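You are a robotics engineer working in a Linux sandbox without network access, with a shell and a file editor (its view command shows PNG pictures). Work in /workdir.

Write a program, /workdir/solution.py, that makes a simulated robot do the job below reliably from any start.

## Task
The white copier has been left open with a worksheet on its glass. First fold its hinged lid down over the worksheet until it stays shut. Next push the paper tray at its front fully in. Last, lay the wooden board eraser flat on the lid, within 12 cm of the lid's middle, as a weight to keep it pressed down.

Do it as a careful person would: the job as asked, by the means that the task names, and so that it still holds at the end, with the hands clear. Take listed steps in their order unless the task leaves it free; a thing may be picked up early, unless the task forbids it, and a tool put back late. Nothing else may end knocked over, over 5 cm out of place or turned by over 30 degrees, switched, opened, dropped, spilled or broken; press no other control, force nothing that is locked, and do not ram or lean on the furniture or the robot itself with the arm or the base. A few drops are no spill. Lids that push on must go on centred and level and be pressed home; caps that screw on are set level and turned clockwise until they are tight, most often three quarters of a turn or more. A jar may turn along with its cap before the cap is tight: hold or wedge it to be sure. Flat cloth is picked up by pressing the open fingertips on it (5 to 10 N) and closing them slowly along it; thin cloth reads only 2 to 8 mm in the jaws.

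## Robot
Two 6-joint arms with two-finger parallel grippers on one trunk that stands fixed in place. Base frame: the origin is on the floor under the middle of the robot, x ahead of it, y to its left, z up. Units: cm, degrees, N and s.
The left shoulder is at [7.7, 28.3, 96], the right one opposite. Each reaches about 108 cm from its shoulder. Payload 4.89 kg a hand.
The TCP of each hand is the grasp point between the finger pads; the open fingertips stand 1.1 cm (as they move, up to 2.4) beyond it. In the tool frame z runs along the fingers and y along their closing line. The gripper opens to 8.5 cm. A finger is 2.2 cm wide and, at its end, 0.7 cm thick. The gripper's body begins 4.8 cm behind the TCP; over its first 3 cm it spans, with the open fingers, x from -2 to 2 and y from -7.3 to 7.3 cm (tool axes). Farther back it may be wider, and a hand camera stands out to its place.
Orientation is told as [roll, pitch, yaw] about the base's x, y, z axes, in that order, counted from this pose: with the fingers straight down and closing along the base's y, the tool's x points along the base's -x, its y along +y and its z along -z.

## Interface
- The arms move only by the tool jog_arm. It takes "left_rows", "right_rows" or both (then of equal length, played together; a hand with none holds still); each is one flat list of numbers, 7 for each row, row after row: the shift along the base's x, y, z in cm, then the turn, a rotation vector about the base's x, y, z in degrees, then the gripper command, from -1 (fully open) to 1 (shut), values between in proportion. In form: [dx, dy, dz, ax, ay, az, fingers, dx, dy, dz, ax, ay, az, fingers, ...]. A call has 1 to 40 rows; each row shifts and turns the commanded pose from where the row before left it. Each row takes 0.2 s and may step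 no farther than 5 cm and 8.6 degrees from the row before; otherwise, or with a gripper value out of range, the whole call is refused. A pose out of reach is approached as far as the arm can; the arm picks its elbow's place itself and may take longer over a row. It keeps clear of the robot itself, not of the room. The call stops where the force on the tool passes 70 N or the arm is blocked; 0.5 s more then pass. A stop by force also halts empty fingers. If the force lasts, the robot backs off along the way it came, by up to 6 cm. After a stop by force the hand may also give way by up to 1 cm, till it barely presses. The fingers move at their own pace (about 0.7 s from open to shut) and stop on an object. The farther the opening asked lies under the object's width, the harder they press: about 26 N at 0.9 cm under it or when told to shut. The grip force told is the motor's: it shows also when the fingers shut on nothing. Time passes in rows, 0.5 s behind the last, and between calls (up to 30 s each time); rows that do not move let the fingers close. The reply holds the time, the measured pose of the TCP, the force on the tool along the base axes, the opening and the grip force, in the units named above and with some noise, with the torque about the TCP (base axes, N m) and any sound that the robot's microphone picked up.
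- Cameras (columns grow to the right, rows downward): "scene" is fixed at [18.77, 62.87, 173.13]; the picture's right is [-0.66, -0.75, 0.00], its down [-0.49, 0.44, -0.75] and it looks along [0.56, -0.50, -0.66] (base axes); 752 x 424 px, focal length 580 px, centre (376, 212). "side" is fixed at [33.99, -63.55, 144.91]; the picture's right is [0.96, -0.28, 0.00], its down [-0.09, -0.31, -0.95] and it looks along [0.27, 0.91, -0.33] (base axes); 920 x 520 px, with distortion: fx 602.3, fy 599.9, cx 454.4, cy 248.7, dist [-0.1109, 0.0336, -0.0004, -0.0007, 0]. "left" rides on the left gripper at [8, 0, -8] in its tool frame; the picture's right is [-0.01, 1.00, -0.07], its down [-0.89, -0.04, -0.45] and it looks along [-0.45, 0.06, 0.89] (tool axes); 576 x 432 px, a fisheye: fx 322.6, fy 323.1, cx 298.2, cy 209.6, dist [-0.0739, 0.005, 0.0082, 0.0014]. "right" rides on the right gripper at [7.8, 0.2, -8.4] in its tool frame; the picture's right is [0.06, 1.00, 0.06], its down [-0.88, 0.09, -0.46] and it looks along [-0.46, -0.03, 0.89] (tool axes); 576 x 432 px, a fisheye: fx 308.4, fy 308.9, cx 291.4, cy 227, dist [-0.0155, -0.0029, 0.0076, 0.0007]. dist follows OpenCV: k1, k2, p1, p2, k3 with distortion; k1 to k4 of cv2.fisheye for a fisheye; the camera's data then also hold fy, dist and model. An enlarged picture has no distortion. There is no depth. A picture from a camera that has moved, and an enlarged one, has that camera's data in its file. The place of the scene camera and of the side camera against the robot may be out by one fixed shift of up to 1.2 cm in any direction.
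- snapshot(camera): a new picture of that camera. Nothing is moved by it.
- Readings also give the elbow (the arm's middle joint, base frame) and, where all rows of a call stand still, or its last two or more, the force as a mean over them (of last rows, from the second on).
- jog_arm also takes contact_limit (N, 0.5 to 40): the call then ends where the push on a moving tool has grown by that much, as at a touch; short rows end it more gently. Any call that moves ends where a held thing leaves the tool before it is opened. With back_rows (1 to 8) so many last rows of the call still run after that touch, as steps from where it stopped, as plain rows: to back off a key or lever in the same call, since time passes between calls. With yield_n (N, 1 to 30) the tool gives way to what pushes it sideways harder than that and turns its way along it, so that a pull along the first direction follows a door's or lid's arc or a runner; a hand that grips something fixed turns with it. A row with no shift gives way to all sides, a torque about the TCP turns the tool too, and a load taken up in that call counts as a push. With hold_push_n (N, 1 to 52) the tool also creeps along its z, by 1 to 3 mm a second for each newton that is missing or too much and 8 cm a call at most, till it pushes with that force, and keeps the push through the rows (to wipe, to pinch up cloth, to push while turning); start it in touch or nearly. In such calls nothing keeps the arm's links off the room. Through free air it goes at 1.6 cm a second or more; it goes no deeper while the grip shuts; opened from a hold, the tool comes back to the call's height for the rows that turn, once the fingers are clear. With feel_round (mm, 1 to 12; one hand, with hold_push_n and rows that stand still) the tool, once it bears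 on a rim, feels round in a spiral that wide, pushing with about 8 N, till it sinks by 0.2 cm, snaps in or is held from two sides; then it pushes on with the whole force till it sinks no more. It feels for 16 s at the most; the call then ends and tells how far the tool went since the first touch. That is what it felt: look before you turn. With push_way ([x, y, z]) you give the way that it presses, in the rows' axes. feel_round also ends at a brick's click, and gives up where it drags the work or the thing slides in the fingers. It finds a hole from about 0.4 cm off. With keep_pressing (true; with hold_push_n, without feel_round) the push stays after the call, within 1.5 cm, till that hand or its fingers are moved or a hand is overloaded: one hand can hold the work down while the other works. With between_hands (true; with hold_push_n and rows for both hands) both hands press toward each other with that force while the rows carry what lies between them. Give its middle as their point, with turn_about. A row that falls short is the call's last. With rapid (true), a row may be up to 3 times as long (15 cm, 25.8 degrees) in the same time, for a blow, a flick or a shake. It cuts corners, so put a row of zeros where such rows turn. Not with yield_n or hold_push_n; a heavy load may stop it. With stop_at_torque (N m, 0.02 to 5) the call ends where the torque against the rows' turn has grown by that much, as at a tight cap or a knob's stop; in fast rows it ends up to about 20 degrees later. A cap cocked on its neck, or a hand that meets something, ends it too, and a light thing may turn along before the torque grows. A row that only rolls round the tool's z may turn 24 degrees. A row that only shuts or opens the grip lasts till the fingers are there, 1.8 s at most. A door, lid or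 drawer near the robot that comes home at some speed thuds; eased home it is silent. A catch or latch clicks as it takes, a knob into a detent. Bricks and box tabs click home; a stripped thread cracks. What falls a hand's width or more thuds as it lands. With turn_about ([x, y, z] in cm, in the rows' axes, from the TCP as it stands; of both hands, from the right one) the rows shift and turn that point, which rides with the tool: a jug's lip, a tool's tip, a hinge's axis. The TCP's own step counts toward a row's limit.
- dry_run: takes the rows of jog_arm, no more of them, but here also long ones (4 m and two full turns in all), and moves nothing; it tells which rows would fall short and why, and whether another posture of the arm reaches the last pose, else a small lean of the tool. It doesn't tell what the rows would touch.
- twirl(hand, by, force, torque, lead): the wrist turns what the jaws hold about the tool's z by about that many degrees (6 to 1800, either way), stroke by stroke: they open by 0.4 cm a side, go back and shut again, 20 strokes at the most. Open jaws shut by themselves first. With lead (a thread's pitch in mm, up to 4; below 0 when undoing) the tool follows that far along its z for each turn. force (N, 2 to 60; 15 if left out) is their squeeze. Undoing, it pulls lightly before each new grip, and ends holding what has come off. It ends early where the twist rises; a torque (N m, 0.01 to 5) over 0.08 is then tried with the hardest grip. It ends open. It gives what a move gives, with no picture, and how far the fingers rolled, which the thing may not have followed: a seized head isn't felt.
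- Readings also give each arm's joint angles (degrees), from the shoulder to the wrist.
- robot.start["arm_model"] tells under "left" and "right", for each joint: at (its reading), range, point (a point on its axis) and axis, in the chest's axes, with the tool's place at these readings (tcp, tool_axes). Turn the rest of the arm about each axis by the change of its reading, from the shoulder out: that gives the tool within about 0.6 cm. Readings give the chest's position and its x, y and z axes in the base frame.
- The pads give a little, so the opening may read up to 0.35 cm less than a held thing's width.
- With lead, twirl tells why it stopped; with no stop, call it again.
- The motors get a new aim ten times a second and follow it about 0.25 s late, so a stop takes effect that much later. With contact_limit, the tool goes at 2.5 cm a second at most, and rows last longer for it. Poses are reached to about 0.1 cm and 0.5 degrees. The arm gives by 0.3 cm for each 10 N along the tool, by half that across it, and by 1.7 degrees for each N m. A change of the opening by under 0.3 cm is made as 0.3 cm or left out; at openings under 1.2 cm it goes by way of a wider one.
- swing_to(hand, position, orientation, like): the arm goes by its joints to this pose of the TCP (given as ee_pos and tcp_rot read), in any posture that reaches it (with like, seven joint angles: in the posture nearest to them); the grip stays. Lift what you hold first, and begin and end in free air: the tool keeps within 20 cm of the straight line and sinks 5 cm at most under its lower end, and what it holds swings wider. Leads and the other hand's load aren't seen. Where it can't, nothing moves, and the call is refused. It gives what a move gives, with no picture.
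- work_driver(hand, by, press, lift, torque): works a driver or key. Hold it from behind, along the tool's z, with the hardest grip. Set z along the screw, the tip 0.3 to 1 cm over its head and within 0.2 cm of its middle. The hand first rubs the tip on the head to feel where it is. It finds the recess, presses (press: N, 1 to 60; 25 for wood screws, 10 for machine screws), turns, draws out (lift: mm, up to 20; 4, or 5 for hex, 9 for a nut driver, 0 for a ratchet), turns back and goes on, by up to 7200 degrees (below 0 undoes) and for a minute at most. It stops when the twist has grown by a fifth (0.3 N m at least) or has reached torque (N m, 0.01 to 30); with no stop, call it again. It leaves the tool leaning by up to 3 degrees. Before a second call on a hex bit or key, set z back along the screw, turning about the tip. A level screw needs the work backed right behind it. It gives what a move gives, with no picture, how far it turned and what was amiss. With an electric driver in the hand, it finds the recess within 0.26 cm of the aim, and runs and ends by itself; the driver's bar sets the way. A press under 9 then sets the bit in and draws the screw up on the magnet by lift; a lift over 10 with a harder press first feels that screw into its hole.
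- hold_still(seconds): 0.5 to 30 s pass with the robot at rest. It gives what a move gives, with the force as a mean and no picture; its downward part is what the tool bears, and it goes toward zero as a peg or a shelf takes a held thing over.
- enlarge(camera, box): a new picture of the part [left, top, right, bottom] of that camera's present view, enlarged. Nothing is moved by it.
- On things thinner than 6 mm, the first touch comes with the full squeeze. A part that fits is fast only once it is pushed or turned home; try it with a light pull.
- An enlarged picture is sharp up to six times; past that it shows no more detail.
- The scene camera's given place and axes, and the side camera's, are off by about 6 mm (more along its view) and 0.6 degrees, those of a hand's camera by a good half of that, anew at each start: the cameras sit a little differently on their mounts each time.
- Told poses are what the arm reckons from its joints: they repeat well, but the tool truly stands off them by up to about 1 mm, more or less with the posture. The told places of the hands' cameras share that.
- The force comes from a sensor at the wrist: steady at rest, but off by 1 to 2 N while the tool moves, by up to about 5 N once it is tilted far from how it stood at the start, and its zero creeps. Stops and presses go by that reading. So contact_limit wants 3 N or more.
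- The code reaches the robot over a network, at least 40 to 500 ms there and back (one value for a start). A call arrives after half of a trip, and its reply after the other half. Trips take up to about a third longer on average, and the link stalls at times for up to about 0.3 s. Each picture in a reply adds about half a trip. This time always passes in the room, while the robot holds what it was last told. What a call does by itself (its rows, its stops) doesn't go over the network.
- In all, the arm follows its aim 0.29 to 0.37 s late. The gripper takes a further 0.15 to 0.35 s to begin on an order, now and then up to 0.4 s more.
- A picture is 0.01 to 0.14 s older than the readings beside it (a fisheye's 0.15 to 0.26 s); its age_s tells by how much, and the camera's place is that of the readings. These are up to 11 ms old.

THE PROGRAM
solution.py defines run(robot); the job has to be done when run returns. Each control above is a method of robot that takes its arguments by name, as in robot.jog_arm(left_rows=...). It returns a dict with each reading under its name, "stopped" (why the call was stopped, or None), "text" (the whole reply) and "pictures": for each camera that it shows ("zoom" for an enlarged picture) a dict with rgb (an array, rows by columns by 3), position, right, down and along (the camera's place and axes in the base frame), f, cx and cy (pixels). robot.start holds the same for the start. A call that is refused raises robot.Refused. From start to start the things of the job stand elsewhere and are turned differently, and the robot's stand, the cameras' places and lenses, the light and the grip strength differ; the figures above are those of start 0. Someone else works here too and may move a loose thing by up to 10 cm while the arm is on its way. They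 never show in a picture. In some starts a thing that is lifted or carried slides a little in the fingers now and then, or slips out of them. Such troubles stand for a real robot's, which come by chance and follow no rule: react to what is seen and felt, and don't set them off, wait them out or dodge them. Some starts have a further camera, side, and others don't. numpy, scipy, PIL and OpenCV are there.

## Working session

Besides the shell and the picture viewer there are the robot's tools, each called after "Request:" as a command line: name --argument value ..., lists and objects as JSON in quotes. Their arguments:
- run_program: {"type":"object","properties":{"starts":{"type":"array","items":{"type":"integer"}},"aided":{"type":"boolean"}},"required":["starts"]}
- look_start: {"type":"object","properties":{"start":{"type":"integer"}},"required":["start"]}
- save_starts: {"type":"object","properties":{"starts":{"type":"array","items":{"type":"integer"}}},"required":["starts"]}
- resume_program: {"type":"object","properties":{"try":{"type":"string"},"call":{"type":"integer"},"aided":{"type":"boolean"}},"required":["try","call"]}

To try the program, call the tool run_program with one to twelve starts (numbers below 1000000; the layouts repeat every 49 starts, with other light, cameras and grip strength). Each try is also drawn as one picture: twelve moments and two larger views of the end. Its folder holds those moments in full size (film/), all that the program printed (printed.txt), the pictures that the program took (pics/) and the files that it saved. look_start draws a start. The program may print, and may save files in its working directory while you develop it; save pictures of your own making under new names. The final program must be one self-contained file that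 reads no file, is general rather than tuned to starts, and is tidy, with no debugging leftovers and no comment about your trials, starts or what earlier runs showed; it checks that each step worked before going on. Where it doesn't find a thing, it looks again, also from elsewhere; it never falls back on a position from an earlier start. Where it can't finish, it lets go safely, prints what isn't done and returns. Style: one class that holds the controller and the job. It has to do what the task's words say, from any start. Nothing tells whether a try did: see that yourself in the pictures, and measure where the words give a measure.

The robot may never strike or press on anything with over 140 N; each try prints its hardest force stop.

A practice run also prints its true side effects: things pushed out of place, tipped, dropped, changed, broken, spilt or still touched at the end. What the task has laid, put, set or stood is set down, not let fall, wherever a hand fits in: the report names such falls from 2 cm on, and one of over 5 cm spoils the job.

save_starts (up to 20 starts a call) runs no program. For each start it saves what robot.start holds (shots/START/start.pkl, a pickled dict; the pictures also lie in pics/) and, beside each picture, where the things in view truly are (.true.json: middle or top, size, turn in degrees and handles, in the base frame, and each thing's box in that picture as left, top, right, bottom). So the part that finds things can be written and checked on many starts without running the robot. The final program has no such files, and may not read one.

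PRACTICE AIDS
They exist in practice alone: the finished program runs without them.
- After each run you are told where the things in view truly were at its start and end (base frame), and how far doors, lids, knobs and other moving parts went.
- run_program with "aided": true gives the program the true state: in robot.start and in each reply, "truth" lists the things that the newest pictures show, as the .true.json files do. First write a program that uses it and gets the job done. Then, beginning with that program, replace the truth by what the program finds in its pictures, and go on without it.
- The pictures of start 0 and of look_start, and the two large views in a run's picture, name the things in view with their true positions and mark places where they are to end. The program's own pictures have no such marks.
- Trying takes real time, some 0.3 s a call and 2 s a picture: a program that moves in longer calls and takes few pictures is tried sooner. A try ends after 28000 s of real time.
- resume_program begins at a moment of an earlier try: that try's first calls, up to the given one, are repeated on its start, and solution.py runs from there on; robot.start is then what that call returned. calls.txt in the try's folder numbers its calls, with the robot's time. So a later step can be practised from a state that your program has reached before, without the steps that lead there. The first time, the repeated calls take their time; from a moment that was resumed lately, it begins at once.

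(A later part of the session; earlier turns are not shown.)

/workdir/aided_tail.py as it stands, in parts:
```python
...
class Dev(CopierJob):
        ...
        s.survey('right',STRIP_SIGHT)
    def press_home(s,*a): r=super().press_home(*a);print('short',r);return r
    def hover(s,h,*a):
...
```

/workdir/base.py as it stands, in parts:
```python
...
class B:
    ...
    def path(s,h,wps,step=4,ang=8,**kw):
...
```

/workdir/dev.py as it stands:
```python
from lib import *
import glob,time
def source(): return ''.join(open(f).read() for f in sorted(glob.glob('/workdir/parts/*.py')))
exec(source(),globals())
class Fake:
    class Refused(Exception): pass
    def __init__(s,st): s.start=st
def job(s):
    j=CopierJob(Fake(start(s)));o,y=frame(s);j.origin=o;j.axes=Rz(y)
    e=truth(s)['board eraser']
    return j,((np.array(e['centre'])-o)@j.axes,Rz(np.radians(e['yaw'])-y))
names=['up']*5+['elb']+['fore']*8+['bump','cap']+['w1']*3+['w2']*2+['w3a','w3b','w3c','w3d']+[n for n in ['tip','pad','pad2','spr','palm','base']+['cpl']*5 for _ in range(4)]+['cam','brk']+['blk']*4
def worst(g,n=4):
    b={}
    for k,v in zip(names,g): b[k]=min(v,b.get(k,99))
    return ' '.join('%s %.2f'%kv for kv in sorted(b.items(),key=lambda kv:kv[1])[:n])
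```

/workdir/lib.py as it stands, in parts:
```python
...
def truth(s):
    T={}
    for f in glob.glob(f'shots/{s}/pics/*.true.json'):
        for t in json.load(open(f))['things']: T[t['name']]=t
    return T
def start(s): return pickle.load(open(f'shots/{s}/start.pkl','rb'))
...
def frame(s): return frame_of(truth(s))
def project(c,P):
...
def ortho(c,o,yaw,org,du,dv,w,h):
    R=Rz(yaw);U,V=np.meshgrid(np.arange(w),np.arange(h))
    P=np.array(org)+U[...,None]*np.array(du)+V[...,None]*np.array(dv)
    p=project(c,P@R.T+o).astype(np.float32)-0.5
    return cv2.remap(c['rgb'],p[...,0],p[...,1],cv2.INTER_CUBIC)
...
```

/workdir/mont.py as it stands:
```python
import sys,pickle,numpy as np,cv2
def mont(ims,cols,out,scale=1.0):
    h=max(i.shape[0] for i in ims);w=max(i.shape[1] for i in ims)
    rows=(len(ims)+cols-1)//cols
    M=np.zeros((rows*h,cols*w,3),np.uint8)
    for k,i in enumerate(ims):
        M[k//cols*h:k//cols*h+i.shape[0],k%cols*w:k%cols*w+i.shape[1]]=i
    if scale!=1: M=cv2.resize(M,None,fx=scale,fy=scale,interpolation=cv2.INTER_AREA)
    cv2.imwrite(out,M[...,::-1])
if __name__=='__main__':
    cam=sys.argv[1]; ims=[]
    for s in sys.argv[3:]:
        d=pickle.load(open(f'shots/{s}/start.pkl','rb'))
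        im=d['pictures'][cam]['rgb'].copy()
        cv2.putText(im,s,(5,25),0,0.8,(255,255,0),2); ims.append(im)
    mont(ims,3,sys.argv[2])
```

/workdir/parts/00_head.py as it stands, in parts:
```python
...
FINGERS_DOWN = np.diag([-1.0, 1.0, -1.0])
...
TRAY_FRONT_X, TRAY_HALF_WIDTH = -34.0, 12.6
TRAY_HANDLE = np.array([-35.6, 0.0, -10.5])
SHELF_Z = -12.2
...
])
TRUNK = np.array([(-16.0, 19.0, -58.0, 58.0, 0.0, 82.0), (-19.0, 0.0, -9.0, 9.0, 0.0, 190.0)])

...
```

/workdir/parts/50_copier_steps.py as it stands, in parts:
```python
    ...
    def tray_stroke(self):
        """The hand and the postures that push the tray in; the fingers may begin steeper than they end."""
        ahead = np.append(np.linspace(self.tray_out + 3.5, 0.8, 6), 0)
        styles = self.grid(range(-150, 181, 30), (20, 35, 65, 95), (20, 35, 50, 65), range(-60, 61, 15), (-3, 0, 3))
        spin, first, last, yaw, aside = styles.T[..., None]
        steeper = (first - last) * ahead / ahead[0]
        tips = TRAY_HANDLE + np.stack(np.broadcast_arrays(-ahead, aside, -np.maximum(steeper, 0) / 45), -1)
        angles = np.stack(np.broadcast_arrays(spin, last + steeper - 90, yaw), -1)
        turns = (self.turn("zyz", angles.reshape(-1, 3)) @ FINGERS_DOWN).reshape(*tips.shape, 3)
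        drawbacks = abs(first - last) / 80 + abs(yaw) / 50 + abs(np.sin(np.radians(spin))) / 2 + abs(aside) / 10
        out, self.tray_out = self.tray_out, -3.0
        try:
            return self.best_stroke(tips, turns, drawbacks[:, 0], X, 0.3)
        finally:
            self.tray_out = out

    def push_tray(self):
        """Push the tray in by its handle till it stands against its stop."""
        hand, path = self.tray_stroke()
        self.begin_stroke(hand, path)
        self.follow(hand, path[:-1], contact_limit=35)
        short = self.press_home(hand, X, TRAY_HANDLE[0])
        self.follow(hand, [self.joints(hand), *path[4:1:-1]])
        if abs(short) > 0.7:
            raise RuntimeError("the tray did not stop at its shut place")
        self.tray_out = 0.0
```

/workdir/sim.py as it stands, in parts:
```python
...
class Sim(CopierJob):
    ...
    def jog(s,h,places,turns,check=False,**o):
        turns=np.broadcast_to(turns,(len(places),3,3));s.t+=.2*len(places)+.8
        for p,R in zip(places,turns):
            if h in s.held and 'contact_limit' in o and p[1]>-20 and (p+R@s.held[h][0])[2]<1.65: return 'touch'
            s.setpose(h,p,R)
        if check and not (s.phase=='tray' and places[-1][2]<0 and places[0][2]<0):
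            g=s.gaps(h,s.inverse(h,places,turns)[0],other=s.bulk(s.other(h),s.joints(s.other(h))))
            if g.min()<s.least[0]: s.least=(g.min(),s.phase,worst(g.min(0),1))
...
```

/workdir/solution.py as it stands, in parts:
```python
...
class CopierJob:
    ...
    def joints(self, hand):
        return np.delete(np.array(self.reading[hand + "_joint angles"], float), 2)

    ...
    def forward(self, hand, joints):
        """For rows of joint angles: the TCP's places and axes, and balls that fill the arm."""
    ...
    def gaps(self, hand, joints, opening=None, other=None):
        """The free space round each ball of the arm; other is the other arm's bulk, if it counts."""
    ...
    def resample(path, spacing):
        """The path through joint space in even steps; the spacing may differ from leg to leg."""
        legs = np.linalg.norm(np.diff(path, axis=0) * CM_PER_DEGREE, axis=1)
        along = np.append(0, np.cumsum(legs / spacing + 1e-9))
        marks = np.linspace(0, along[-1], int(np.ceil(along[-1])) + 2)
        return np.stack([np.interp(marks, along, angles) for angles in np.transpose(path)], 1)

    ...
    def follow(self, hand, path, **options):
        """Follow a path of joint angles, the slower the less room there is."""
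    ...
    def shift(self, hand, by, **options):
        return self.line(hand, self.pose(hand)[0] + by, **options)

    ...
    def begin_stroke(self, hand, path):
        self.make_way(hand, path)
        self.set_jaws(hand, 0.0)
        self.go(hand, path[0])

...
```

```bash
cd /workdir && for s in 21 12 0 17 20 8; do echo == $s; sed -n '/TRAY/,$p' runs/015_start$s/printed.txt | cut -c1-210 | grep -v '^ *$' | grep -v '~~\|File' | head -11; done
```

```text
== 21
TRAY
  plan 27 0.2s room 3.50
  35.2 r 19 [-51.09  -0.02  -9.74] F [-0.4 -1.1 -0.1] op 0.0 gap 3.50
  42.2 r 30 [-44.45  -0.04 -10.47] F [-2.9 -2.6 -0.9] op 0.0 gap -1.40
  49.0 r 29 [-39.13  -0.06 -11.17] F [ -2.6  -4.1 -12.1] op 0.0 gap -1.68
  52.6 r 14 [-37.6   -0.05 -11.16] F [ 0.6 -2.4 -0.7] op 0.0 gap -1.68 heard: thud stopped in row 14 (right hand): the force on the tool changed by as mu
  54.6 r 6 [-37.06  -0.01 -11.37] F [-9.9 -3.  -0.1] op 0.0 gap -1.74
short -1.196803215748389
  60.0 r 22 [-42.2    0.   -10.06] F [ 0.4 -1.5  0. ] op 0.0 gap -1.55
  65.1 r 21 [-46.42  -0.08 -10.16] F [ 0.3 -1.5  0.2] op 0.0 gap -0.95
Traceback (most recent call last):
== 12
TRAY
  27.9 r 4 [-66.16  -1.33  38.57] F [0.6 0.2 0.2] op 0.0 gap 7.01
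  plan 29 0.1s room 3.50
  33.5 r 23 [-52.85  -0.03  -9.76] F [-0.1  0.3 -1.4] op 0.0 gap 3.56
  40.2 r 29 [-45.13   0.01 -10.57] F [-5.7  0.1 -3.1] op 0.0 gap -1.43
  46.5 r 28 [-39.01  -0.01 -11.21] F [ -5.    0.2 -17.1] op 0.0 gap -1.71
  49.8 r 13 [-37.4    0.08 -11.23] F [-14.2   1.2 -17. ] op 0.0 gap -1.75
short -0.854631821073788
  54.7 r 21 [-42.4   -0.05  -9.44] F [-0.7  0.8 -3.7] op 0.0 gap -1.27
  59.6 r 21 [-47.4    0.04 -10.12] F [-0.1  0.8 -1.9] op 0.0 gap -1.11
Traceback (most recent call last):
== 0
TRAY
  plan 19 0.0s room 6.99
  28.6 l 11 [-38.18  15.75  17.38] F [ 0.4 -0.4 -0.5] op 0.0 gap 7.00
  31.0 r 4 [-65.71  -4.02  43.55] F [-0.4 -0.2  0.2] op 0.0 gap 7.00
  plan 30 0.1s room 2.29
  37.2 r 26 [-50.53  -0.05  -9.75] F [ 0.4 -0.3  1.5] op 0.0 gap 3.48
  43.4 r 26 [-44.     0.02 -10.37] F [-1.1 -0.8  1.1] op 0.0 gap -1.37
  49.5 r 26 [-38.98   0.03 -10.9 ] F [ -0.8  -0.7 -11.1] op 0.0 gap -1.74
  52.8 r 13 [-37.66   0.07 -11.1 ] F [-1.2  0.4 -6.1] op 0.0 gap -1.58 stopped in row 13 (right hand): the force on the tool changed by as mu
  54.8 r 6 [-37.43   0.04 -11.16] F [-17.3   0.5  -4.3] op 0.0 gap -1.69
short -0.8253704826929535
== 17
TRAY
  plan 26 0.3s room 3.50
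  34.6 r 18 [-50.03   0.02  -9.74] F [ 1.2 -1.6  2.6] op 0.0 gap 3.48
  42.4 r 29 [-43.79   0.03 -10.32] F [ 3.2 -4.6  1.9] op 0.0 gap -1.29
  49.1 r 28 [-39.03   0.07 -10.81] F [ 4.6 -6.  -9. ] op 0.0 gap -1.77
  52.6 r 13 [-37.72   0.09 -11.02] F [ 3.7 -6.8 -4. ] op 0.0 gap -1.64 stopped in row 13 (right hand): the force on the tool changed by as mu
  54.8 r 7 [-37.42   0.15 -11.08] F [-11.2  -5.9  -3.5] op 0.0 gap -1.65
short -0.8427050426910441
  64.8 r 40 [-45.27  -0.1   -9.95] F [ 3.8 -3.7  3.1] op 0.0 gap -1.20
Traceback (most recent call last):
== 20
TRAY
  plan 26 0.3s room 3.50
  38.9 r 18 [-49.49   0.06  -9.79] F [ 0.5 -0.2 -0.8] op 0.0 gap 3.45
  45.7 r 28 [-43.54   0.02 -10.43] F [-1.4 -0.5 -3.8] op 0.0 gap -1.44
  52.6 r 28 [-39.06   0.   -10.78] F [ -1.2  -0.7 -13.4] op 0.0 gap -1.76
  56.4 r 13 [-37.66  -0.06 -11.12] F [ -3.9  -0.2 -11.9] op 0.0 gap -1.65 heard: thud stopped in row 13 (right hand): the force on the tool changed by as mu
  58.6 r 6 [-37.27   0.01 -11.1 ] F [-16.6   0.2 -13.7] op 0.0 gap -1.62
short -0.9874234266827813
  67.8 r 40 [-44.93  -0.04  -9.73] F [ 0.9 -1.3 -0.8] op 0.0 gap -0.93
Traceback (most recent call last):
== 8
TRAY
  plan 18 0.1s room 1.91
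  34.1 r 19 [-51.69   0.01 -10.38] F [ 2.4 -2.4  3.4] op 0.0 gap 3.49
  41.2 r 30 [-39.12  -0.03 -10.64] F [ 0.3 -2.5  3.6] op 0.0 gap -1.79
  44.1 r 13 [-37.97  -0.01 -10.61] F [ 1.  -3.2  3.9] op 0.0 gap -1.70 heard: thud stopped in row 12 (right hand): the force on the tool changed by as mu
  46.1 r 8 [-37.94  -0.   -10.6 ] F [ 1.3 -2.5  4. ] op 0.0 gap -1.70 stopped in row 7 (right hand): the force on the tool changed by as muc
short -0.31558060678556643
  51.3 r 22 [-46.61   0.02 -10.53] F [ 3.  -2.5  3.6] op 0.0 gap -0.89
  plan 25 0.1s room 4.83
  58.7 r 30 [-25.2  -18.5   11.89] F [ 1.  -1.1  1.8] op 0.0 gap 6.99
  plan 16 0.1s room 5.78
```

```bash
cd /workdir && cat > t.py <<'E'
from lib import *
ims=[]
for s in (22,14,8):
    o,C,log=pickle.load(open(f'runs/015_start{s}/log.pkl','rb'))
    print([(l[0],l[1]) for l in log if len(l)>2])
    for l in log:
        if l[0]=='tray' and l[1]==('left' if s==14 else 'right'): ims.append(l[2]['rgb'])
    for l in log:
        if l[0]=='look': ims.append(l[2]['rgb'])
mont(ims,3,'v/a.png')
E
python t.py; for s in 22 14; do sed -n '/TRAY/,$p' runs/015_start$s/printed.txt | cut -c1-150 | head -11; done
```

```text
[('lid', 'scene'), ('lid', 'right'), ('lid', 'left'), ('lid', 'side'), ('tray', 'scene'), ('tray', 'right'), ('tray', 'left'), ('tray', 'side'), ('look', 'right'), ('look', 'right'), ('see', 'right'), ('see', 'right'), ('see', 'right'), ('see', 'right'), ('see', 'right'), ('see', 'right'), ('held', 'right'), ('see', 'right')]
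[('lid', 'scene'), ('lid', 'right'), ('lid', 'left'), ('lid', 'side'), ('tray', 'scene'), ('tray', 'right'), ('tray', 'left'), ('tray', 'side'), ('look', 'right'), ('look', 'right'), ('see', 'right'), ('see', 'right'), ('held', 'right'), ('see', 'right')]
[('lid', 'scene'), ('lid', 'right'), ('lid', 'left'), ('lid', 'side'), ('tray', 'scene'), ('tray', 'right'), ('tray', 'left'), ('tray', 'side'), ('look', 'right'), ('look', 'right'), ('see', 'right'), ('see', 'right'), ('held', 'right'), ('see', 'right')]
TRAY
  plan 23 0.2s room 3.45
  29.2 r 16 [-48.58  -0.18  -8.95] F [-0.2 -0.1 -0.3] op 0.0 gap 3.38
  35.3 r 26 [-42.81   0.23  -9.13] F [-3.5  2.3 -3.4] op 0.0 gap -1.11
  41.4 r 26 [-38.65   0.    -8.94] F [-3.8  2.5 -1.6] op 0.0 gap -1.05
  44.6 r 13 [-37.55   0.    -8.96] F [-2.3  0.1 -1.4] op 0.0 gap -1.08 stopped in row 13 (right hand): the force on the tool changed by as mu
  46.6 r 8 [-37.44   0.02  -8.92] F [-1.5  0.8 -0.4] op 0.0 gap -1.07 stopped in row 7 (right hand): the force on the tool changed by as muc
short -0.40480375611092256
  55.1 r 38 [-44.74   0.01  -8.97] F [ 0.2  0.7 -0.6] op 0.0 gap -1.04
  plan 17 0.1s room 2.06
  62.9 r 31 [-21.49 -16.38  12.56] F [-0.4  1.1 -0.5] op 0.0 gap 7.02
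TRAY
  plan 30 0.1s room 7.02
  31.5 r 20 [-63.45  11.19  46.59] F [ 0.4  0.3 -0.1] op 0.0 gap 7.02
  34.4 l 4 [-45.94  34.41  38.58] F [-0.1 -0.1 -0.5] op 0.0 gap 7.02
  plan 24 0.2s room 0.53
  40.4 l 24 [-40.48  10.87   4.67] F [-0.1 -0.   0.1] op 0.0 gap 4.41
  46.2 l 24 [-50.02   2.8   -9.  ] F [ 0.2  0.3 -0.1] op 0.0 gap 0.50
  52.1 l 24 [-45.01   3.15  -9.12] F [-3.5  0.6  0.2] op 0.0 gap -0.99
  57.8 l 23 [-38.69   2.94  -8.92] F [-2.8  0.2 -0.1] op 0.0 gap -1.06
  61.0 l 13 [-37.5    2.94  -8.9 ] F [-2.3  0.6  0.9] op 0.0 gap -1.05 stopped in row 12 (left hand): the force on the tool changed by as muc
  63.4 l 8 [-37.48   2.95  -8.87] F [-1.2  0.2  1. ] op 0.0 gap -1.09 stopped in row 8 (left hand): the force on the tool changed by as much
```

View /workdir/v/a.png

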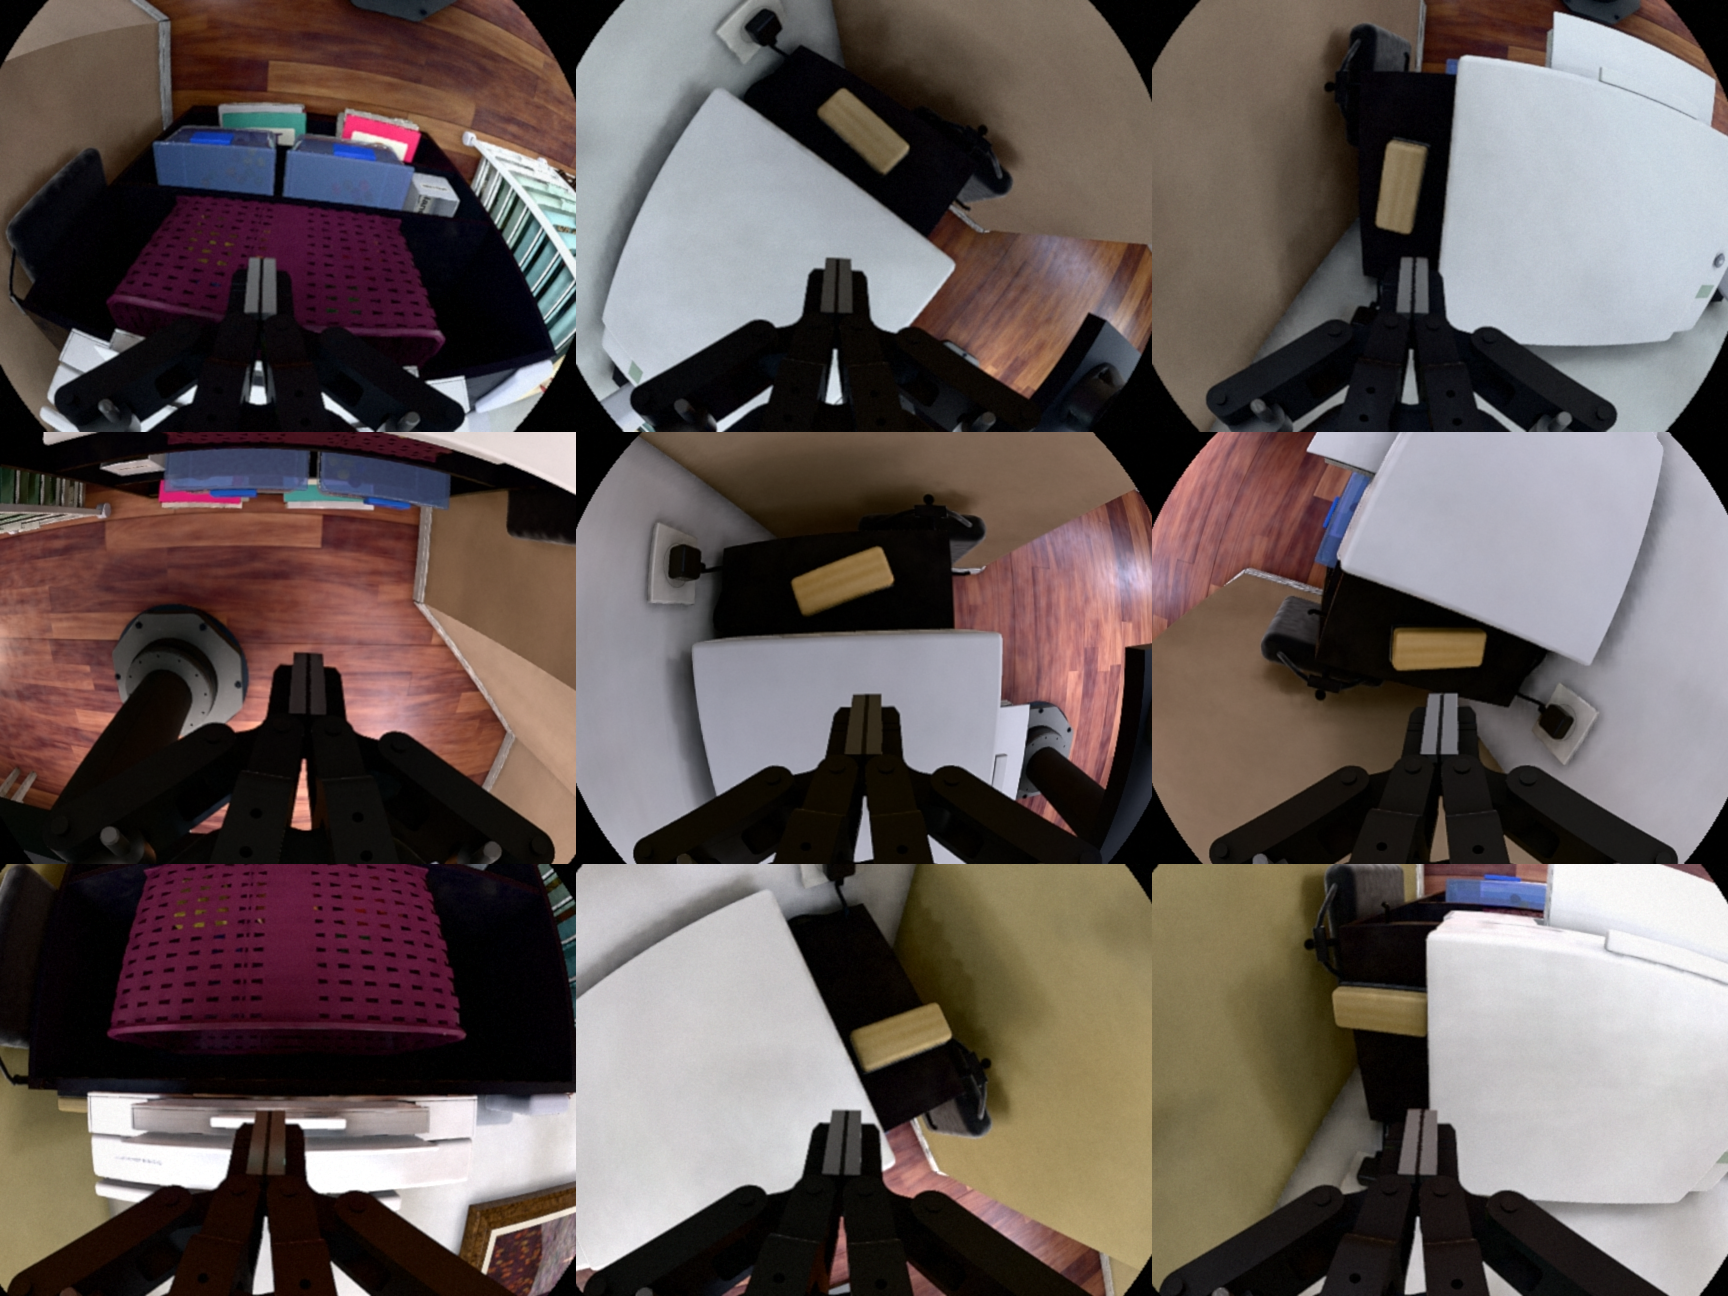

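```bash
cd /workdir && python - <<'E'
p='parts/50_copier_steps.py';s=open(p).read()
s=s.replace("""        steeper = (first - last) * ahead / ahead[0]
        tips = TRAY_HANDLE + np.stack(np.broadcast_arrays(-ahead, aside, -np.maximum(steeper, 0) / 45), -1)
        angles = np.stack(np.broadcast_arrays(spin, last + steeper - 90, yaw), -1)
""","""        slopes = last + (first - last) * ahead / ahead[0]
        tips = TRAY_HANDLE + np.stack(np.broadcast_arrays(-ahead, aside, -np.maximum(slopes - 55, 0) / 33), -1)
        angles = np.stack(np.broadcast_arrays(spin, slopes - 90, yaw), -1)
""").replace("drawbacks = abs(first - last) / 80 + abs(yaw)","drawbacks = np.maximum(first, last) / 50 + abs(yaw)")
s=s.replace("""        self.follow(hand, [self.joints(hand), *path[4:1:-1]])
""","""        self.shift(hand, -2 * X)
        self.jog(hand, *self.forward(hand, self.resample([self.joints(hand), path[3], path[2]], 1.5)[1:])[:2])
""")
open(p,'w').write(s)
p='parts/00_head.py';s=open(p).read().replace("[-35.6, 0.0, -10.5]","[-35.5, 0.0, -10.3]");open(p,'w').write(s)
p='aided_tail.py';s=open(p).read()
s=s.replace("    def press_home","    def begin_stroke(s,h,path): print('STROKE',h,Rotation.from_matrix(s.forward(h,path[[0,-1]])[1]@FINGERS_DOWN).as_euler('zyz',degrees=True).round().tolist());super().begin_stroke(h,path)\n    def press_home")
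open(p,'w').write(s)
E
cat > t.py <<'E'
from sim import *
import warnings;warnings.simplefilter('ignore')
def f(s):
    j,e=job(s);j.tray_out=truth(s)['copier paper tray']['now']
    try: h,path=j.tray_stroke()
    except RuntimeError: return s,'FAIL'
    j.tray_out=-3
    return s,h,Rotation.from_matrix(j.forward(h,path[[0,-1]])[1]@FINGERS_DOWN).as_euler('zyz',degrees=True).round().astype(int).tolist(),worst(j.gaps(h,path,0.).min(0),2)
with Pool(2) as p:
    for o in p.imap(f,range(36)): print(*o)
E
OMP_NUM_THREADS=1 python t.py; cat parts/*.py aided_tail.py > solution.py
```

```text
0 right [[180, 70, -165], [180, 70, -165]] pad 0.83 tip 1.00
1 left [[-180, 25, 150], [180, 70, 150]] pad 0.72 tip 1.00
2 right [[0, 5, 0], [-180, 40, 180]] pad 0.34 tip 1.00
3 right [[-180, 25, 180], [-180, 70, 180]] pad 0.91 tip 1.00
4 right [[-180, 25, 180], [-180, 55, 180]] pad 0.63 tip 1.00
5 right [[-180, 25, 180], [180, 70, -180]] pad 0.91 tip 1.00
6 right [[180, 25, -180], [-180, 70, 180]] pad 0.91 tip 1.00
7 left [[-180, 55, 135], [-180, 70, 135]] pad 0.61 tip 1.00
8 right [[-180, 70, 180], [-180, 70, 180]] pad 0.91 tip 1.00
9 right [[-180, 25, 180], [-180, 70, 180]] pad 0.91 tip 1.00
10 right [[-180, 55, 180], [-180, 70, 180]] pad 0.91 tip 1.00
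11 left [[0, 5, -30], [-180, 70, 150]] pad 0.72 tip 1.00
12 right [[-180, 55, 180], [-180, 70, 180]] pad 0.91 tip 1.00
13 right [[-180, 25, 180], [180, 70, -180]] pad 0.91 tip 1.00
14 left [[0, 5, -30], [-180, 55, 150]] pad 0.39 up 0.42
15 right [[180, 70, -165], [180, 70, -165]] pad 0.83 tip 1.00
16 right [[-180, 25, 180], [180, 70, -180]] pad 0.91 tip 1.00
17 right [[-180, 55, 180], [180, 70, -180]] pad 0.91 tip 1.00
18 right [[180, 70, -180], [-180, 70, 180]] pad 0.91 tip 1.00
19 left [[180, 25, 150], [-180, 70, 150]] pad 0.72 up 0.78
20 right [[180, 55, -180], [180, 70, -180]] pad 0.91 tip 1.00
21 right [[-180, 25, 180], [180, 70, -180]] pad 0.91 tip 1.00
22 left [[-180, 25, 135], [180, 70, 135]] pad 0.61 tip 1.00
23 right [[180, 25, -180], [180, 70, -180]] pad 0.91 tip 1.00
24 right [[-180, 25, 180], [180, 70, -180]] pad 0.91 tip 1.00
25 left [[-180, 25, 150], [180, 70, 150]] pad 0.72 tip 1.00
26 left [[180, 25, 150], [180, 70, 150]] pad 0.72 up 0.87
27 right [[-180, 70, -165], [180, 70, -165]] pad 0.83 tip 1.00
28 right [[-180, 25, 180], [-180, 70, 180]] pad 0.91 tip 1.00
29 right [[-180, 55, 180], [180, 70, -180]] pad 0.91 tip 1.00
30 right [[180, 25, -180], [180, 70, -180]] pad 0.91 tip 1.00
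31 left [[180, 25, 150], [-180, 70, 150]] pad 0.72 tip 1.00
32 right [[180, 70, -180], [-180, 70, 180]] pad 0.91 tip 1.00
33 right [[-180, 55, 180], [180, 70, -180]] pad 0.91 tip 1.00
34 left [[180, 25, 150], [-180, 70, 150]] pad 0.72 tip 1.00
35 right [[180, 70, -180], [-180, 70, 180]] pad 0.91 tip 1.00
```

```bash
cd /workdir && cat > t.py <<'E'
from lib import *
ims=[]
for s in range(36):
    for n,c in start(s)['pictures'].items():
        P=np.array([[0,0,82.],[0,0,96],[-10,0,110]]);uv=project(c,P);H,W=c['rgb'].shape[:2]
        d=(P-c['position']);ang=np.degrees(np.arccos(d@c['along']/np.linalg.norm(d,axis=1)))
        if ang[1]<50 and -30<uv[1,0]<W+30 and -30<uv[1,1]<H+30:
            im=c['rgb'].copy();print(s,n)
            for u in uv: cv2.circle(im,tuple(u.astype(int).tolist()),5,(255,0,0),2)
            ims.append(im)
if ims: mont(ims[:6],3,'v/a.png',.6)
E
python t.py; grep -o "right_ee_pos.*" runs/0*/calls.txt | head -0; grep -h "DRY\|itself" runs/*/printed.txt | cut -c1-260 | sort | uniq | head
```

```text
0 side
2 side
3 scene
5 side
6 side
7 side
8 scene
9 scene
10 side
11 scene
11 side
12 side
13 scene
13 side
14 scene
14 side
15 side
16 side
18 scene
18 side
19 scene
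19 side
20 side
21 scene
21 side
22 side
23 side
24 scene
24 side
25 scene
25 side
26 scene
26 side
27 scene
27 side
28 scene
29 scene
29 side
30 scene
31 scene
31 side
32 scene
32 side
33 side
34 side
35 side
```

Request:
run_program --starts '[21,12,0,17,20,2]' --aided true

```text
start 21: the program ran to its end; ended at 128 s after 49 calls; force stops 0; side effects: none; picture: runs/016_start21/film.png
truly, at the start (base frame, cm): copier lid middle [81.6, 17.8, 101.3], turned to 47.6 degrees (shut 0.0, open 80.0); copier paper tray middle [64.2, 9.2, 80.1], slid to 10.0 (shut 0.0, open 22.0); board eraser middle [98.4, -0.7, 80.7], turned -50.0 degrees
truly, at the end (base frame, cm): copier lid middle [78.6, 15.3, 90.4], turned to -0.0 degrees (shut 0.0, open 80.0); copier paper tray middle [72.0, 15.5, 80.1], slid to 0.0 (shut 0.0, open 22.0); board eraser middle [78.3, 15.4, 92.9], turned -51.0 degrees; copier middle [73.4, 16.7, 83.9], turned -51.0 degrees; copier power key middle [66.1, 32.9, 89.2], slid to -0.0 (shut 0.0, open 0.3); copier copy key middle [58.7, 26.9, 89.2], slid to -0.0 (shut 0.0, open 0.3); copier plug middle [108.4, 6.4, 89.0], turned -51.0 degrees; copier cord middle [104.3, 8.1, 80.5]; yarn basket middle [76.4, 19.7, 60.1], turned -51.0 degrees; pencil box middle [59.5, 50.4, 85.0], turned -62.0 degrees
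truly, parts that move: copier lid turns from 0 (shut) to 80 (open) degrees: 47.6 at the start, -0 to 47.6 on the way, -0 at the end; copier paper tray slides from 0 (shut) to 220 (open) mm: 100 at the start, -0 to 100 on the way, 0 at the end; copier power key slides from 0 (shut) to 3 (open) mm: -0 at the start, -0 to -0 on the way, -0 at the end; copier copy key slides from 0 (shut) to 3 (open) mm: -0 at the start, -0 to -0 on the way, -0 at the end

start 12: the program ran to its end; ended at 163 s after 68 calls; force stops 0; side effects: none; picture: runs/016_start12/film.png
truly, at the start (base frame, cm): copier lid middle [81.1, 29.6, 103.8], turned to 52.1 degrees (shut 0.0, open 80.0); copier paper tray middle [62.7, 18.0, 81.8], slid to 11.64 (shut 0.0, open 22.0); board eraser middle [92.0, 9.5, 82.5], turned 50.0 degrees
truly, at the end (base frame, cm): copier lid middle [77.6, 26.3, 92.1], turned to -0.0 degrees (shut 0.0, open 80.0); copier paper tray middle [71.1, 26.0, 81.8], slid to 0.0 (shut 0.0, open 22.0); board eraser middle [77.5, 26.5, 94.7], turned 50.0 degrees; copier middle [72.4, 27.2, 85.7], turned -46.0 degrees; copier copy key middle [56.9, 36.2, 91.0], slid to -0.0 (shut 0.0, open 0.3); copier power key middle [63.8, 42.8, 91.0], slid to -0.0 (shut 0.0, open 0.3); copier plug middle [108.1, 19.8, 90.8], turned -46.0 degrees; copier cord middle [103.9, 21.1, 82.3]; yarn basket middle [75.2, 30.6, 61.8], turned -46.0 degrees
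truly, parts that move: copier lid turns from 0 (shut) to 80 (open) degrees: 52.1 at the start, -0 to 52.1 on the way, -0 at the end; copier paper tray slides from 0 (shut) to 220 (open) mm: 116.4 at the start, -0 to 116.4 on the way, 0 at the end; copier power key slides from 0 (shut) to 3 (open) mm: -0 at the start, -0 to -0 on the way, -0 at the end; copier copy key slides from 0 (shut) to 3 (open) mm: -0 at the start, -0 to -0 on the way, -0 at the end

start 0: the program ran to its end; ended at 141 s after 60 calls; force stops 0; side effects: none; picture: runs/016_start0/film.png
truly, at the start (base frame, cm): copier lid middle [78.2, 34.4, 102.5], turned to 50.0 degrees (shut 0.0, open 80.0); copier paper tray middle [61.9, 24.2, 80.9], slid to 9.38 (shut 0.0, open 22.0); board eraser middle [89.5, 10.6, 81.6], turned -92.0 degrees
truly, at the end (base frame, cm): copier lid middle [75.1, 31.3, 91.2], turned to -0.0 degrees (shut 0.0, open 80.0); copier paper tray middle [68.6, 30.8, 80.9], slid to 0.0 (shut 0.0, open 22.0); board eraser middle [74.8, 31.4, 93.8], turned -92.0 degrees; sums worksheet middle [73.5, 30.1, 89.7], its own corners [[70.1, 47.4, 89.7], [55.9, 31.2, 89.7], [76.9, 12.8, 89.7], [91.1, 29.1, 89.7]], 100% lying open; copier middle [69.8, 32.1, 84.8], turned -45.0 degrees; copier power key middle [60.9, 47.5, 90.0], slid to -0.0 (shut 0.0, open 0.3); copier copy key middle [54.1, 40.8, 90.0], slid to -0.0 (shut 0.0, open 0.3); copier plug middle [105.7, 25.5, 89.9], turned -45.0 degrees; copier cord middle [101.4, 26.8, 81.4]; yarn basket middle [72.5, 35.5, 60.9], turned -45.0 degrees; pencil box middle [52.5, 64.3, 82.8], turned -45.0 degrees
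truly, parts that move: copier lid turns from 0 (shut) to 80 (open) degrees: 50 at the start, -0 to 50 on the way, -0 at the end; copier paper tray slides from 0 (shut) to 220 (open) mm: 93.8 at the start, -0 to 93.8 on the way, 0 at the end; copier power key slides from 0 (shut) to 3 (open) mm: -0 at the start, -0 to -0 on the way, -0 at the end; copier copy key slides from 0 (shut) to 3 (open) mm: -0 at the start, -0 to -0 on the way, -0 at the end

start 17: the program ran to its end; ended at 123 s after 49 calls; force stops 0; side effects: none; picture: runs/016_start17/film.png
truly, at the start (base frame, cm): copier lid middle [93.8, -20.0, 101.0], turned to 43.9 degrees (shut 0.0, open 80.0); copier paper tray middle [76.7, -15.5, 80.5], slid to 8.87 (shut 0.0, open 22.0); board eraser middle [87.7, -45.6, 81.2], turned 147.0 degrees
truly, at the end (base frame, cm): copier lid middle [90.4, -20.0, 90.8], turned to -0.0 degrees (shut 0.0, open 80.0); copier paper tray middle [85.6, -15.7, 80.5], slid to 0.0 (shut 0.0, open 22.0); board eraser middle [90.4, -19.8, 93.4], turned 148.0 degrees; sums worksheet middle [88.5, -19.7, 89.4], its own corners [[98.5, -5.2, 89.3], [77.0, -6.4, 89.3], [78.5, -34.2, 89.3], [100.1, -33.1, 89.4]], 100% lying open; copier middle [87.4, -15.7, 84.4], turned -91.0 degrees; copier copy key middle [82.7, 1.6, 89.7], slid to -0.0 (shut 0.0, open 0.3); copier plug middle [107.6, -46.0, 89.5], turned -91.0 degrees; copier cord middle [105.6, -42.1, 81.0]; yarn basket middle [91.6, -15.3, 60.6], turned -91.0 degrees; pencil box middle [98.4, 19.1, 82.4], turned -91.0 degrees
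truly, parts that move: copier lid turns from 0 (shut) to 80 (open) degrees: 43.9 at the start, -0 to 43.9 on the way, -0 at the end; copier paper tray slides from 0 (shut) to 220 (open) mm: 88.7 at the start, -0 to 88.7 on the way, 0 at the end; copier power key slides from 0 (shut) to 3 (open) mm: -0 at the start, -0 to -0 on the way, -0 at the end; copier copy key slides from 0 (shut) to 3 (open) mm: -0 at the start, -0 to -0 on the way, -0 at the end

start 20: the program ran to its end; ended at 248 s after 98 calls; force stops 0; side effects: none; picture: runs/016_start20/film.png
truly, at the start (base frame, cm): copier lid middle [95.4, -16.5, 102.4], turned to 53.9 degrees (shut 0.0, open 80.0); copier paper tray middle [76.9, -12.4, 80.1], slid to 8.38 (shut 0.0, open 22.0); board eraser middle [87.9, -40.1, 80.8], turned 167.0 degrees
truly, at the end (base frame, cm): copier lid middle [90.3, -16.5, 90.4], turned to -0.0 degrees (shut 0.0, open 80.0); copier paper tray middle [85.3, -12.3, 80.1], slid to 0.0 (shut 0.0, open 22.0); board eraser middle [90.2, -15.9, 93.0], turned 149.0 degrees; copier middle [87.1, -12.3, 84.0], turned -89.0 degrees; copier power key middle [91.4, 4.9, 89.2], slid to -0.0 (shut 0.0, open 0.3); copier copy key middle [81.9, 4.8, 89.2], slid to -0.0 (shut 0.0, open 0.3); copier plug middle [108.1, -42.1, 89.1], turned -89.0 degrees; copier cord middle [105.9, -38.2, 80.6]; yarn basket middle [91.3, -11.8, 60.1], turned -89.0 degrees; pencil box middle [97.2, 22.8, 82.0], turned -89.0 degrees
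truly, parts that move: copier lid turns from 0 (shut) to 80 (open) degrees: 53.9 at the start, -0 to 53.9 on the way, -0 at the end; copier paper tray slides from 0 (shut) to 220 (open) mm: 83.8 at the start, -0 to 83.8 on the way, 0 at the end; copier power key slides from 0 (shut) to 3 (open) mm: -0 at the start, -0 to -0 on the way, -0 at the end; copier copy key slides from 0 (shut) to 3 (open) mm: -0 at the start, -0 to -0 on the way, -0 at the end

start 2: the program ran to its end; ended at 129 s after 49 calls; force stops 0; side effects: none; picture: runs/016_start2/film.png
truly, at the start (base frame, cm): copier lid middle [83.6, -32.9, 102.4], turned to 50.0 degrees (shut 0.0, open 80.0); copier paper tray middle [64.3, -30.9, 80.8], slid to 9.52 (shut 0.0, open 22.0); board eraser middle [75.0, -59.0, 81.5], turned 8.0 degrees
truly, at the end (base frame, cm): copier lid middle [79.2, -33.5, 91.1], turned to -0.0 degrees (shut 0.0, open 80.0); copier paper tray middle [73.8, -29.8, 80.8], slid to 0.0 (shut 0.0, open 22.0); board eraser middle [79.1, -33.3, 93.7], turned 8.0 degrees; copier middle [75.6, -29.6, 84.7], turned -83.0 degrees; copier power key middle [78.0, -12.0, 89.9], slid to -0.0 (shut 0.0, open 0.3); copier copy key middle [68.6, -13.1, 89.9], slid to -0.0 (shut 0.0, open 0.3); copier plug middle [99.6, -57.0, 89.8], turned -83.0 degrees; copier cord middle [97.1, -53.3, 81.3]; yarn basket middle [79.8, -28.6, 60.8], turned -83.0 degrees; pencil box middle [81.9, 6.4, 82.7], turned -83.0 degrees
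truly, parts that move: copier lid turns from 0 (shut) to 80 (open) degrees: 50 at the start, -0 to 50 on the way, -0 at the end; copier paper tray slides from 0 (shut) to 220 (open) mm: 95.2 at the start, -0 to 95.2 on the way, 0 at the end; copier power key slides from 0 (shut) to 3 (open) mm: -0 at the start, -0 to -0 on the way, -0 at the end; copier copy key slides from 0 (shut) to 3 (open) mm: -0 at the start, -0 to -0 on the way, -0 at the end
```

View /workdir/v/a.png

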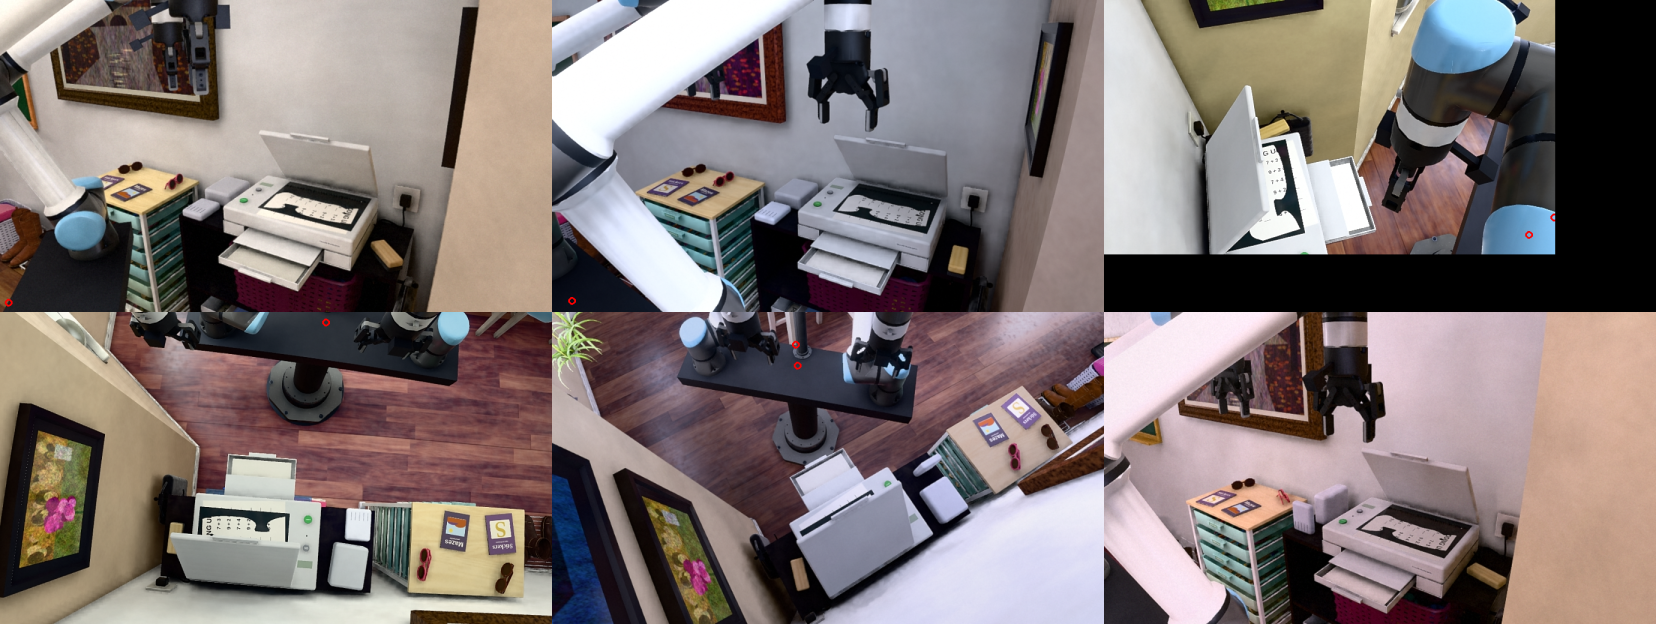

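```bash
cd /workdir && for s in 21 12 0 17 20 2; do echo == $s; grep -h "^short\|^held\|leant\|NUDGE\|expected\|^eraser\|PICK" runs/016_start$s/printed.txt | uniq | cut -c1-80 | tr '\n' ';'; echo; done
```

```text
== 21
short -0.0003547784628130657;short -0.22703081817969206;eraser [ -9.07 -29.23 -10.5 ] -89 0;PICK right [180.  -10.   23.5   1.8   0.    0. ] 7.0;eraser [ -9.07 -29.23 -10.5 ] -89 0;held [-1.78  0.    1.82] [-1.79  0.1   1.9 ] 3;eraser [-14.51  -4.05   1.7 ] 90 0;
== 12
short 0.08935214667744829;short -0.2670338478961227;eraser [-15.56 -26.34 -10.5 ] 6 0;NUDGE left [-120.   -40.   -28.5] [ -8.1 -25.5j  -17.09-25.09j];eraser [-15.56 -26.34 -10.5 ] 6 0;eraser [-24.97 -26.07 -10.5 ] 6 0;expected [-23.5-27.04j] 18;PICK right [  0.  -52.    7.5  -4.1   0.    0. ] 6.5;eraser [-24.97 -26.07 -10.5 ] 6 0;held [-2.44 -0.    5.43] [-2.71 -0.05  5.44] 7;eraser [-14.33  -4.03   1.7 ] 6 0;
== 0
short -0.061200396121276146;short -0.4057417045447238;eraser [-18.69 -29.09 -10.5 ] 43 0;PICK left [180.   10.    7.    0.5   0.    0. ] 6.5;eraser [-18.69 -29.09 -10.5 ] 43 0;held [-0.59  0.    1.65] [-0.6   0.02  1.61] 1;eraser [-14.42  -3.98   1.7 ] 43 0;
== 17
short 0.019575440492053175;short -0.33850974713391224;eraser [-16.62 -29.87 -10.5 ] -32 0;PICK right [ 0.  24.   7.5 -4.1  0.   0. ] 6.5;eraser [-16.62 -29.87 -10.5 ] -32 0;held [-3.62 -0.    0.18] [-3.59  0.01  0.18] 1;eraser [-14.34  -4.03   1.7 ] -31 0;
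== 20
short -0.06465662616633594;short -0.2819764714469315;eraser [-16.92 -27.81 -10.5 ] -14 0;NUDGE right [ 30.    0.  -23.1] [ -9.87-30.55j -17.27-33.59j];eraser [-16.92 -27.81 -10.5 ] -14 0;eraser [-20.31 -26.87 -10.5 ] -26 0;expected [-19.09-27.19j] -26;NUDGE right [-90.  -60.  -23.1] [-27.07-23.62j -22.57-25.78j];eraser [-20.31 -26.87 -10.5 ] -26 0;eraser [-16.53 -28.41 -10.5 ] -23 0;expected [-16.53-28.69j] -26;NUDGE right [  0.    0.  -23.1] [ -9.61-31.3j  -15.45-32.68j];eraser [-16.53 -28.41 -10.5 ] -23 0;eraser [-20.02 -27.17 -10.5 ] -33 0;expected [-19.67-27.21j] -38;NUDGE right [-90.  -60.  -23.1] [-26.87-23.96j -23.21-25.57j];eraser [-20.02 -27.17 -10.5 ] -33 0;eraser [-17.13 -28.4  -10.5 ] -30 0;expected [-17.11-28.46j] -32;NUDGE right [-90.  -60.  -23.7] [-23.15-23.82j -22.05-25.49j];eraser [-17.13 -28.4  -10.5 ] -30 0;eraser [-16.34 -29.01 -10.5 ] -28 0;expected [-16.34-29.01j] -29;PICK right [ 0.  30.   5.  -4.1  1.   0. ] 8.5;eraser [-16.34 -29.01 -10.5 ] -28 0;held [-3.35 -0.   -0.24] [-3.49 -0.39 -0.26] 1;eraser [-14.34  -3.63   1.7 ] -32 0;
== 2
short -0.05430895019445359;short -0.2627874248095239;eraser [-21.46 -29.08 -10.5 ] 1 0;PICK right [  0.  -22.    4.   -0.5   0.    0. ] 6.5;eraser [-21.46 -29.08 -10.5 ] 1 0;held [-0.64 -0.    1.9 ] [-0.73  0.04  1.78] 4;eraser [-14.37  -4.04   1.7 ] 1 0;
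```

```bash
cd /workdir && sed -i 's/(-19.0, 0.0, -9.0, 9.0, 0.0, 190.0)/(-16.0, -2.0, -6.0, 6.0, 0.0, 190.0)/' parts/00_head.py && cat > t.py <<'E'
from lib import *
# mean ortho picture of the deck from the hand cameras, and the fisheye's image circle
acc=[];R=[]
for s in range(36):
    o,y=frame(s)
    for n in ('left','right'):
        c=start(s)['pictures'][n]
        acc.append(ortho(c,o,y,(5,30,-2.45),(0,-.1,0),(-.1,0,0),600,400))
        g=c['rgb'].max(2);V,U=np.mgrid[:432,:576];r=np.hypot(U-c['cx'],V-c['cy'])
        R.append((r[g>30].max(),r[g>30].max()/c['f']))
R=np.array(R);print(R.min(0),R.max(0),np.sort(R[:,0])[:10])
M=np.median(acc,0).astype(np.uint8)
acc2=[ortho(start(s)['pictures']['side'],*frame(s),(5,30,-2.45),(0,-.1,0),(-.1,0,0),600,400) for s in range(36)]
M2=np.median(acc2,0).astype(np.uint8)
mont([M,M2,acc[0],acc[18]],2,'v/a.png')
for m in (M,M2):
    g=m.min(2).astype(float)
    def ed(p,a,b,f):
        d=np.diff(p[a:b]);d*=np.sign(d[abs(d).argmax()]);k=d.argmax();w=np.maximum(d[max(k-4,0):k+5],0);return round(f(a+.5+(w*np.arange(max(k-4,0),max(k-4,0)+len(w))).sum()/w.sum()),2)
    fy=lambda u:30-.1*u;fx=lambda v:5-.1*v
    print('glass y',ed(g[75:95].mean(0),170,210,fy),ed(g[70:85].mean(0),475,505,fy),'x',ed(g[:,200:260].mean(1),45,80,fx),ed(g[:,194:204].mean(1),275,305,fx),'left',ed(g[100:300].mean(0),65,105,fy))
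    gr=np.maximum(m[...,1].astype(float)-m[...,0]-30,0)[240:310,95:165];V,U=np.nonzero(gr);print('key',fx(V.mean()+240),fy(U.mean()+95),np.sqrt(len(V)/np.pi)/10)
E
python t.py
```

```text
[317.72   1.01] [361.94   1.16] [317.72 317.92 318.75 319.22 320.8  322.67 323.11 323.38 324.67 325.04]
glass y 10.96 -19.66 x -0.94 -23.91 left 21.57
key -22.207558139534882 17.08575581395349 1.4798554040663838
glass y 11.49 -18.44 x 0.19 -22.61 left 21.68
key -20.799059561128526 18.01630094043887 1.0076748170547343
```

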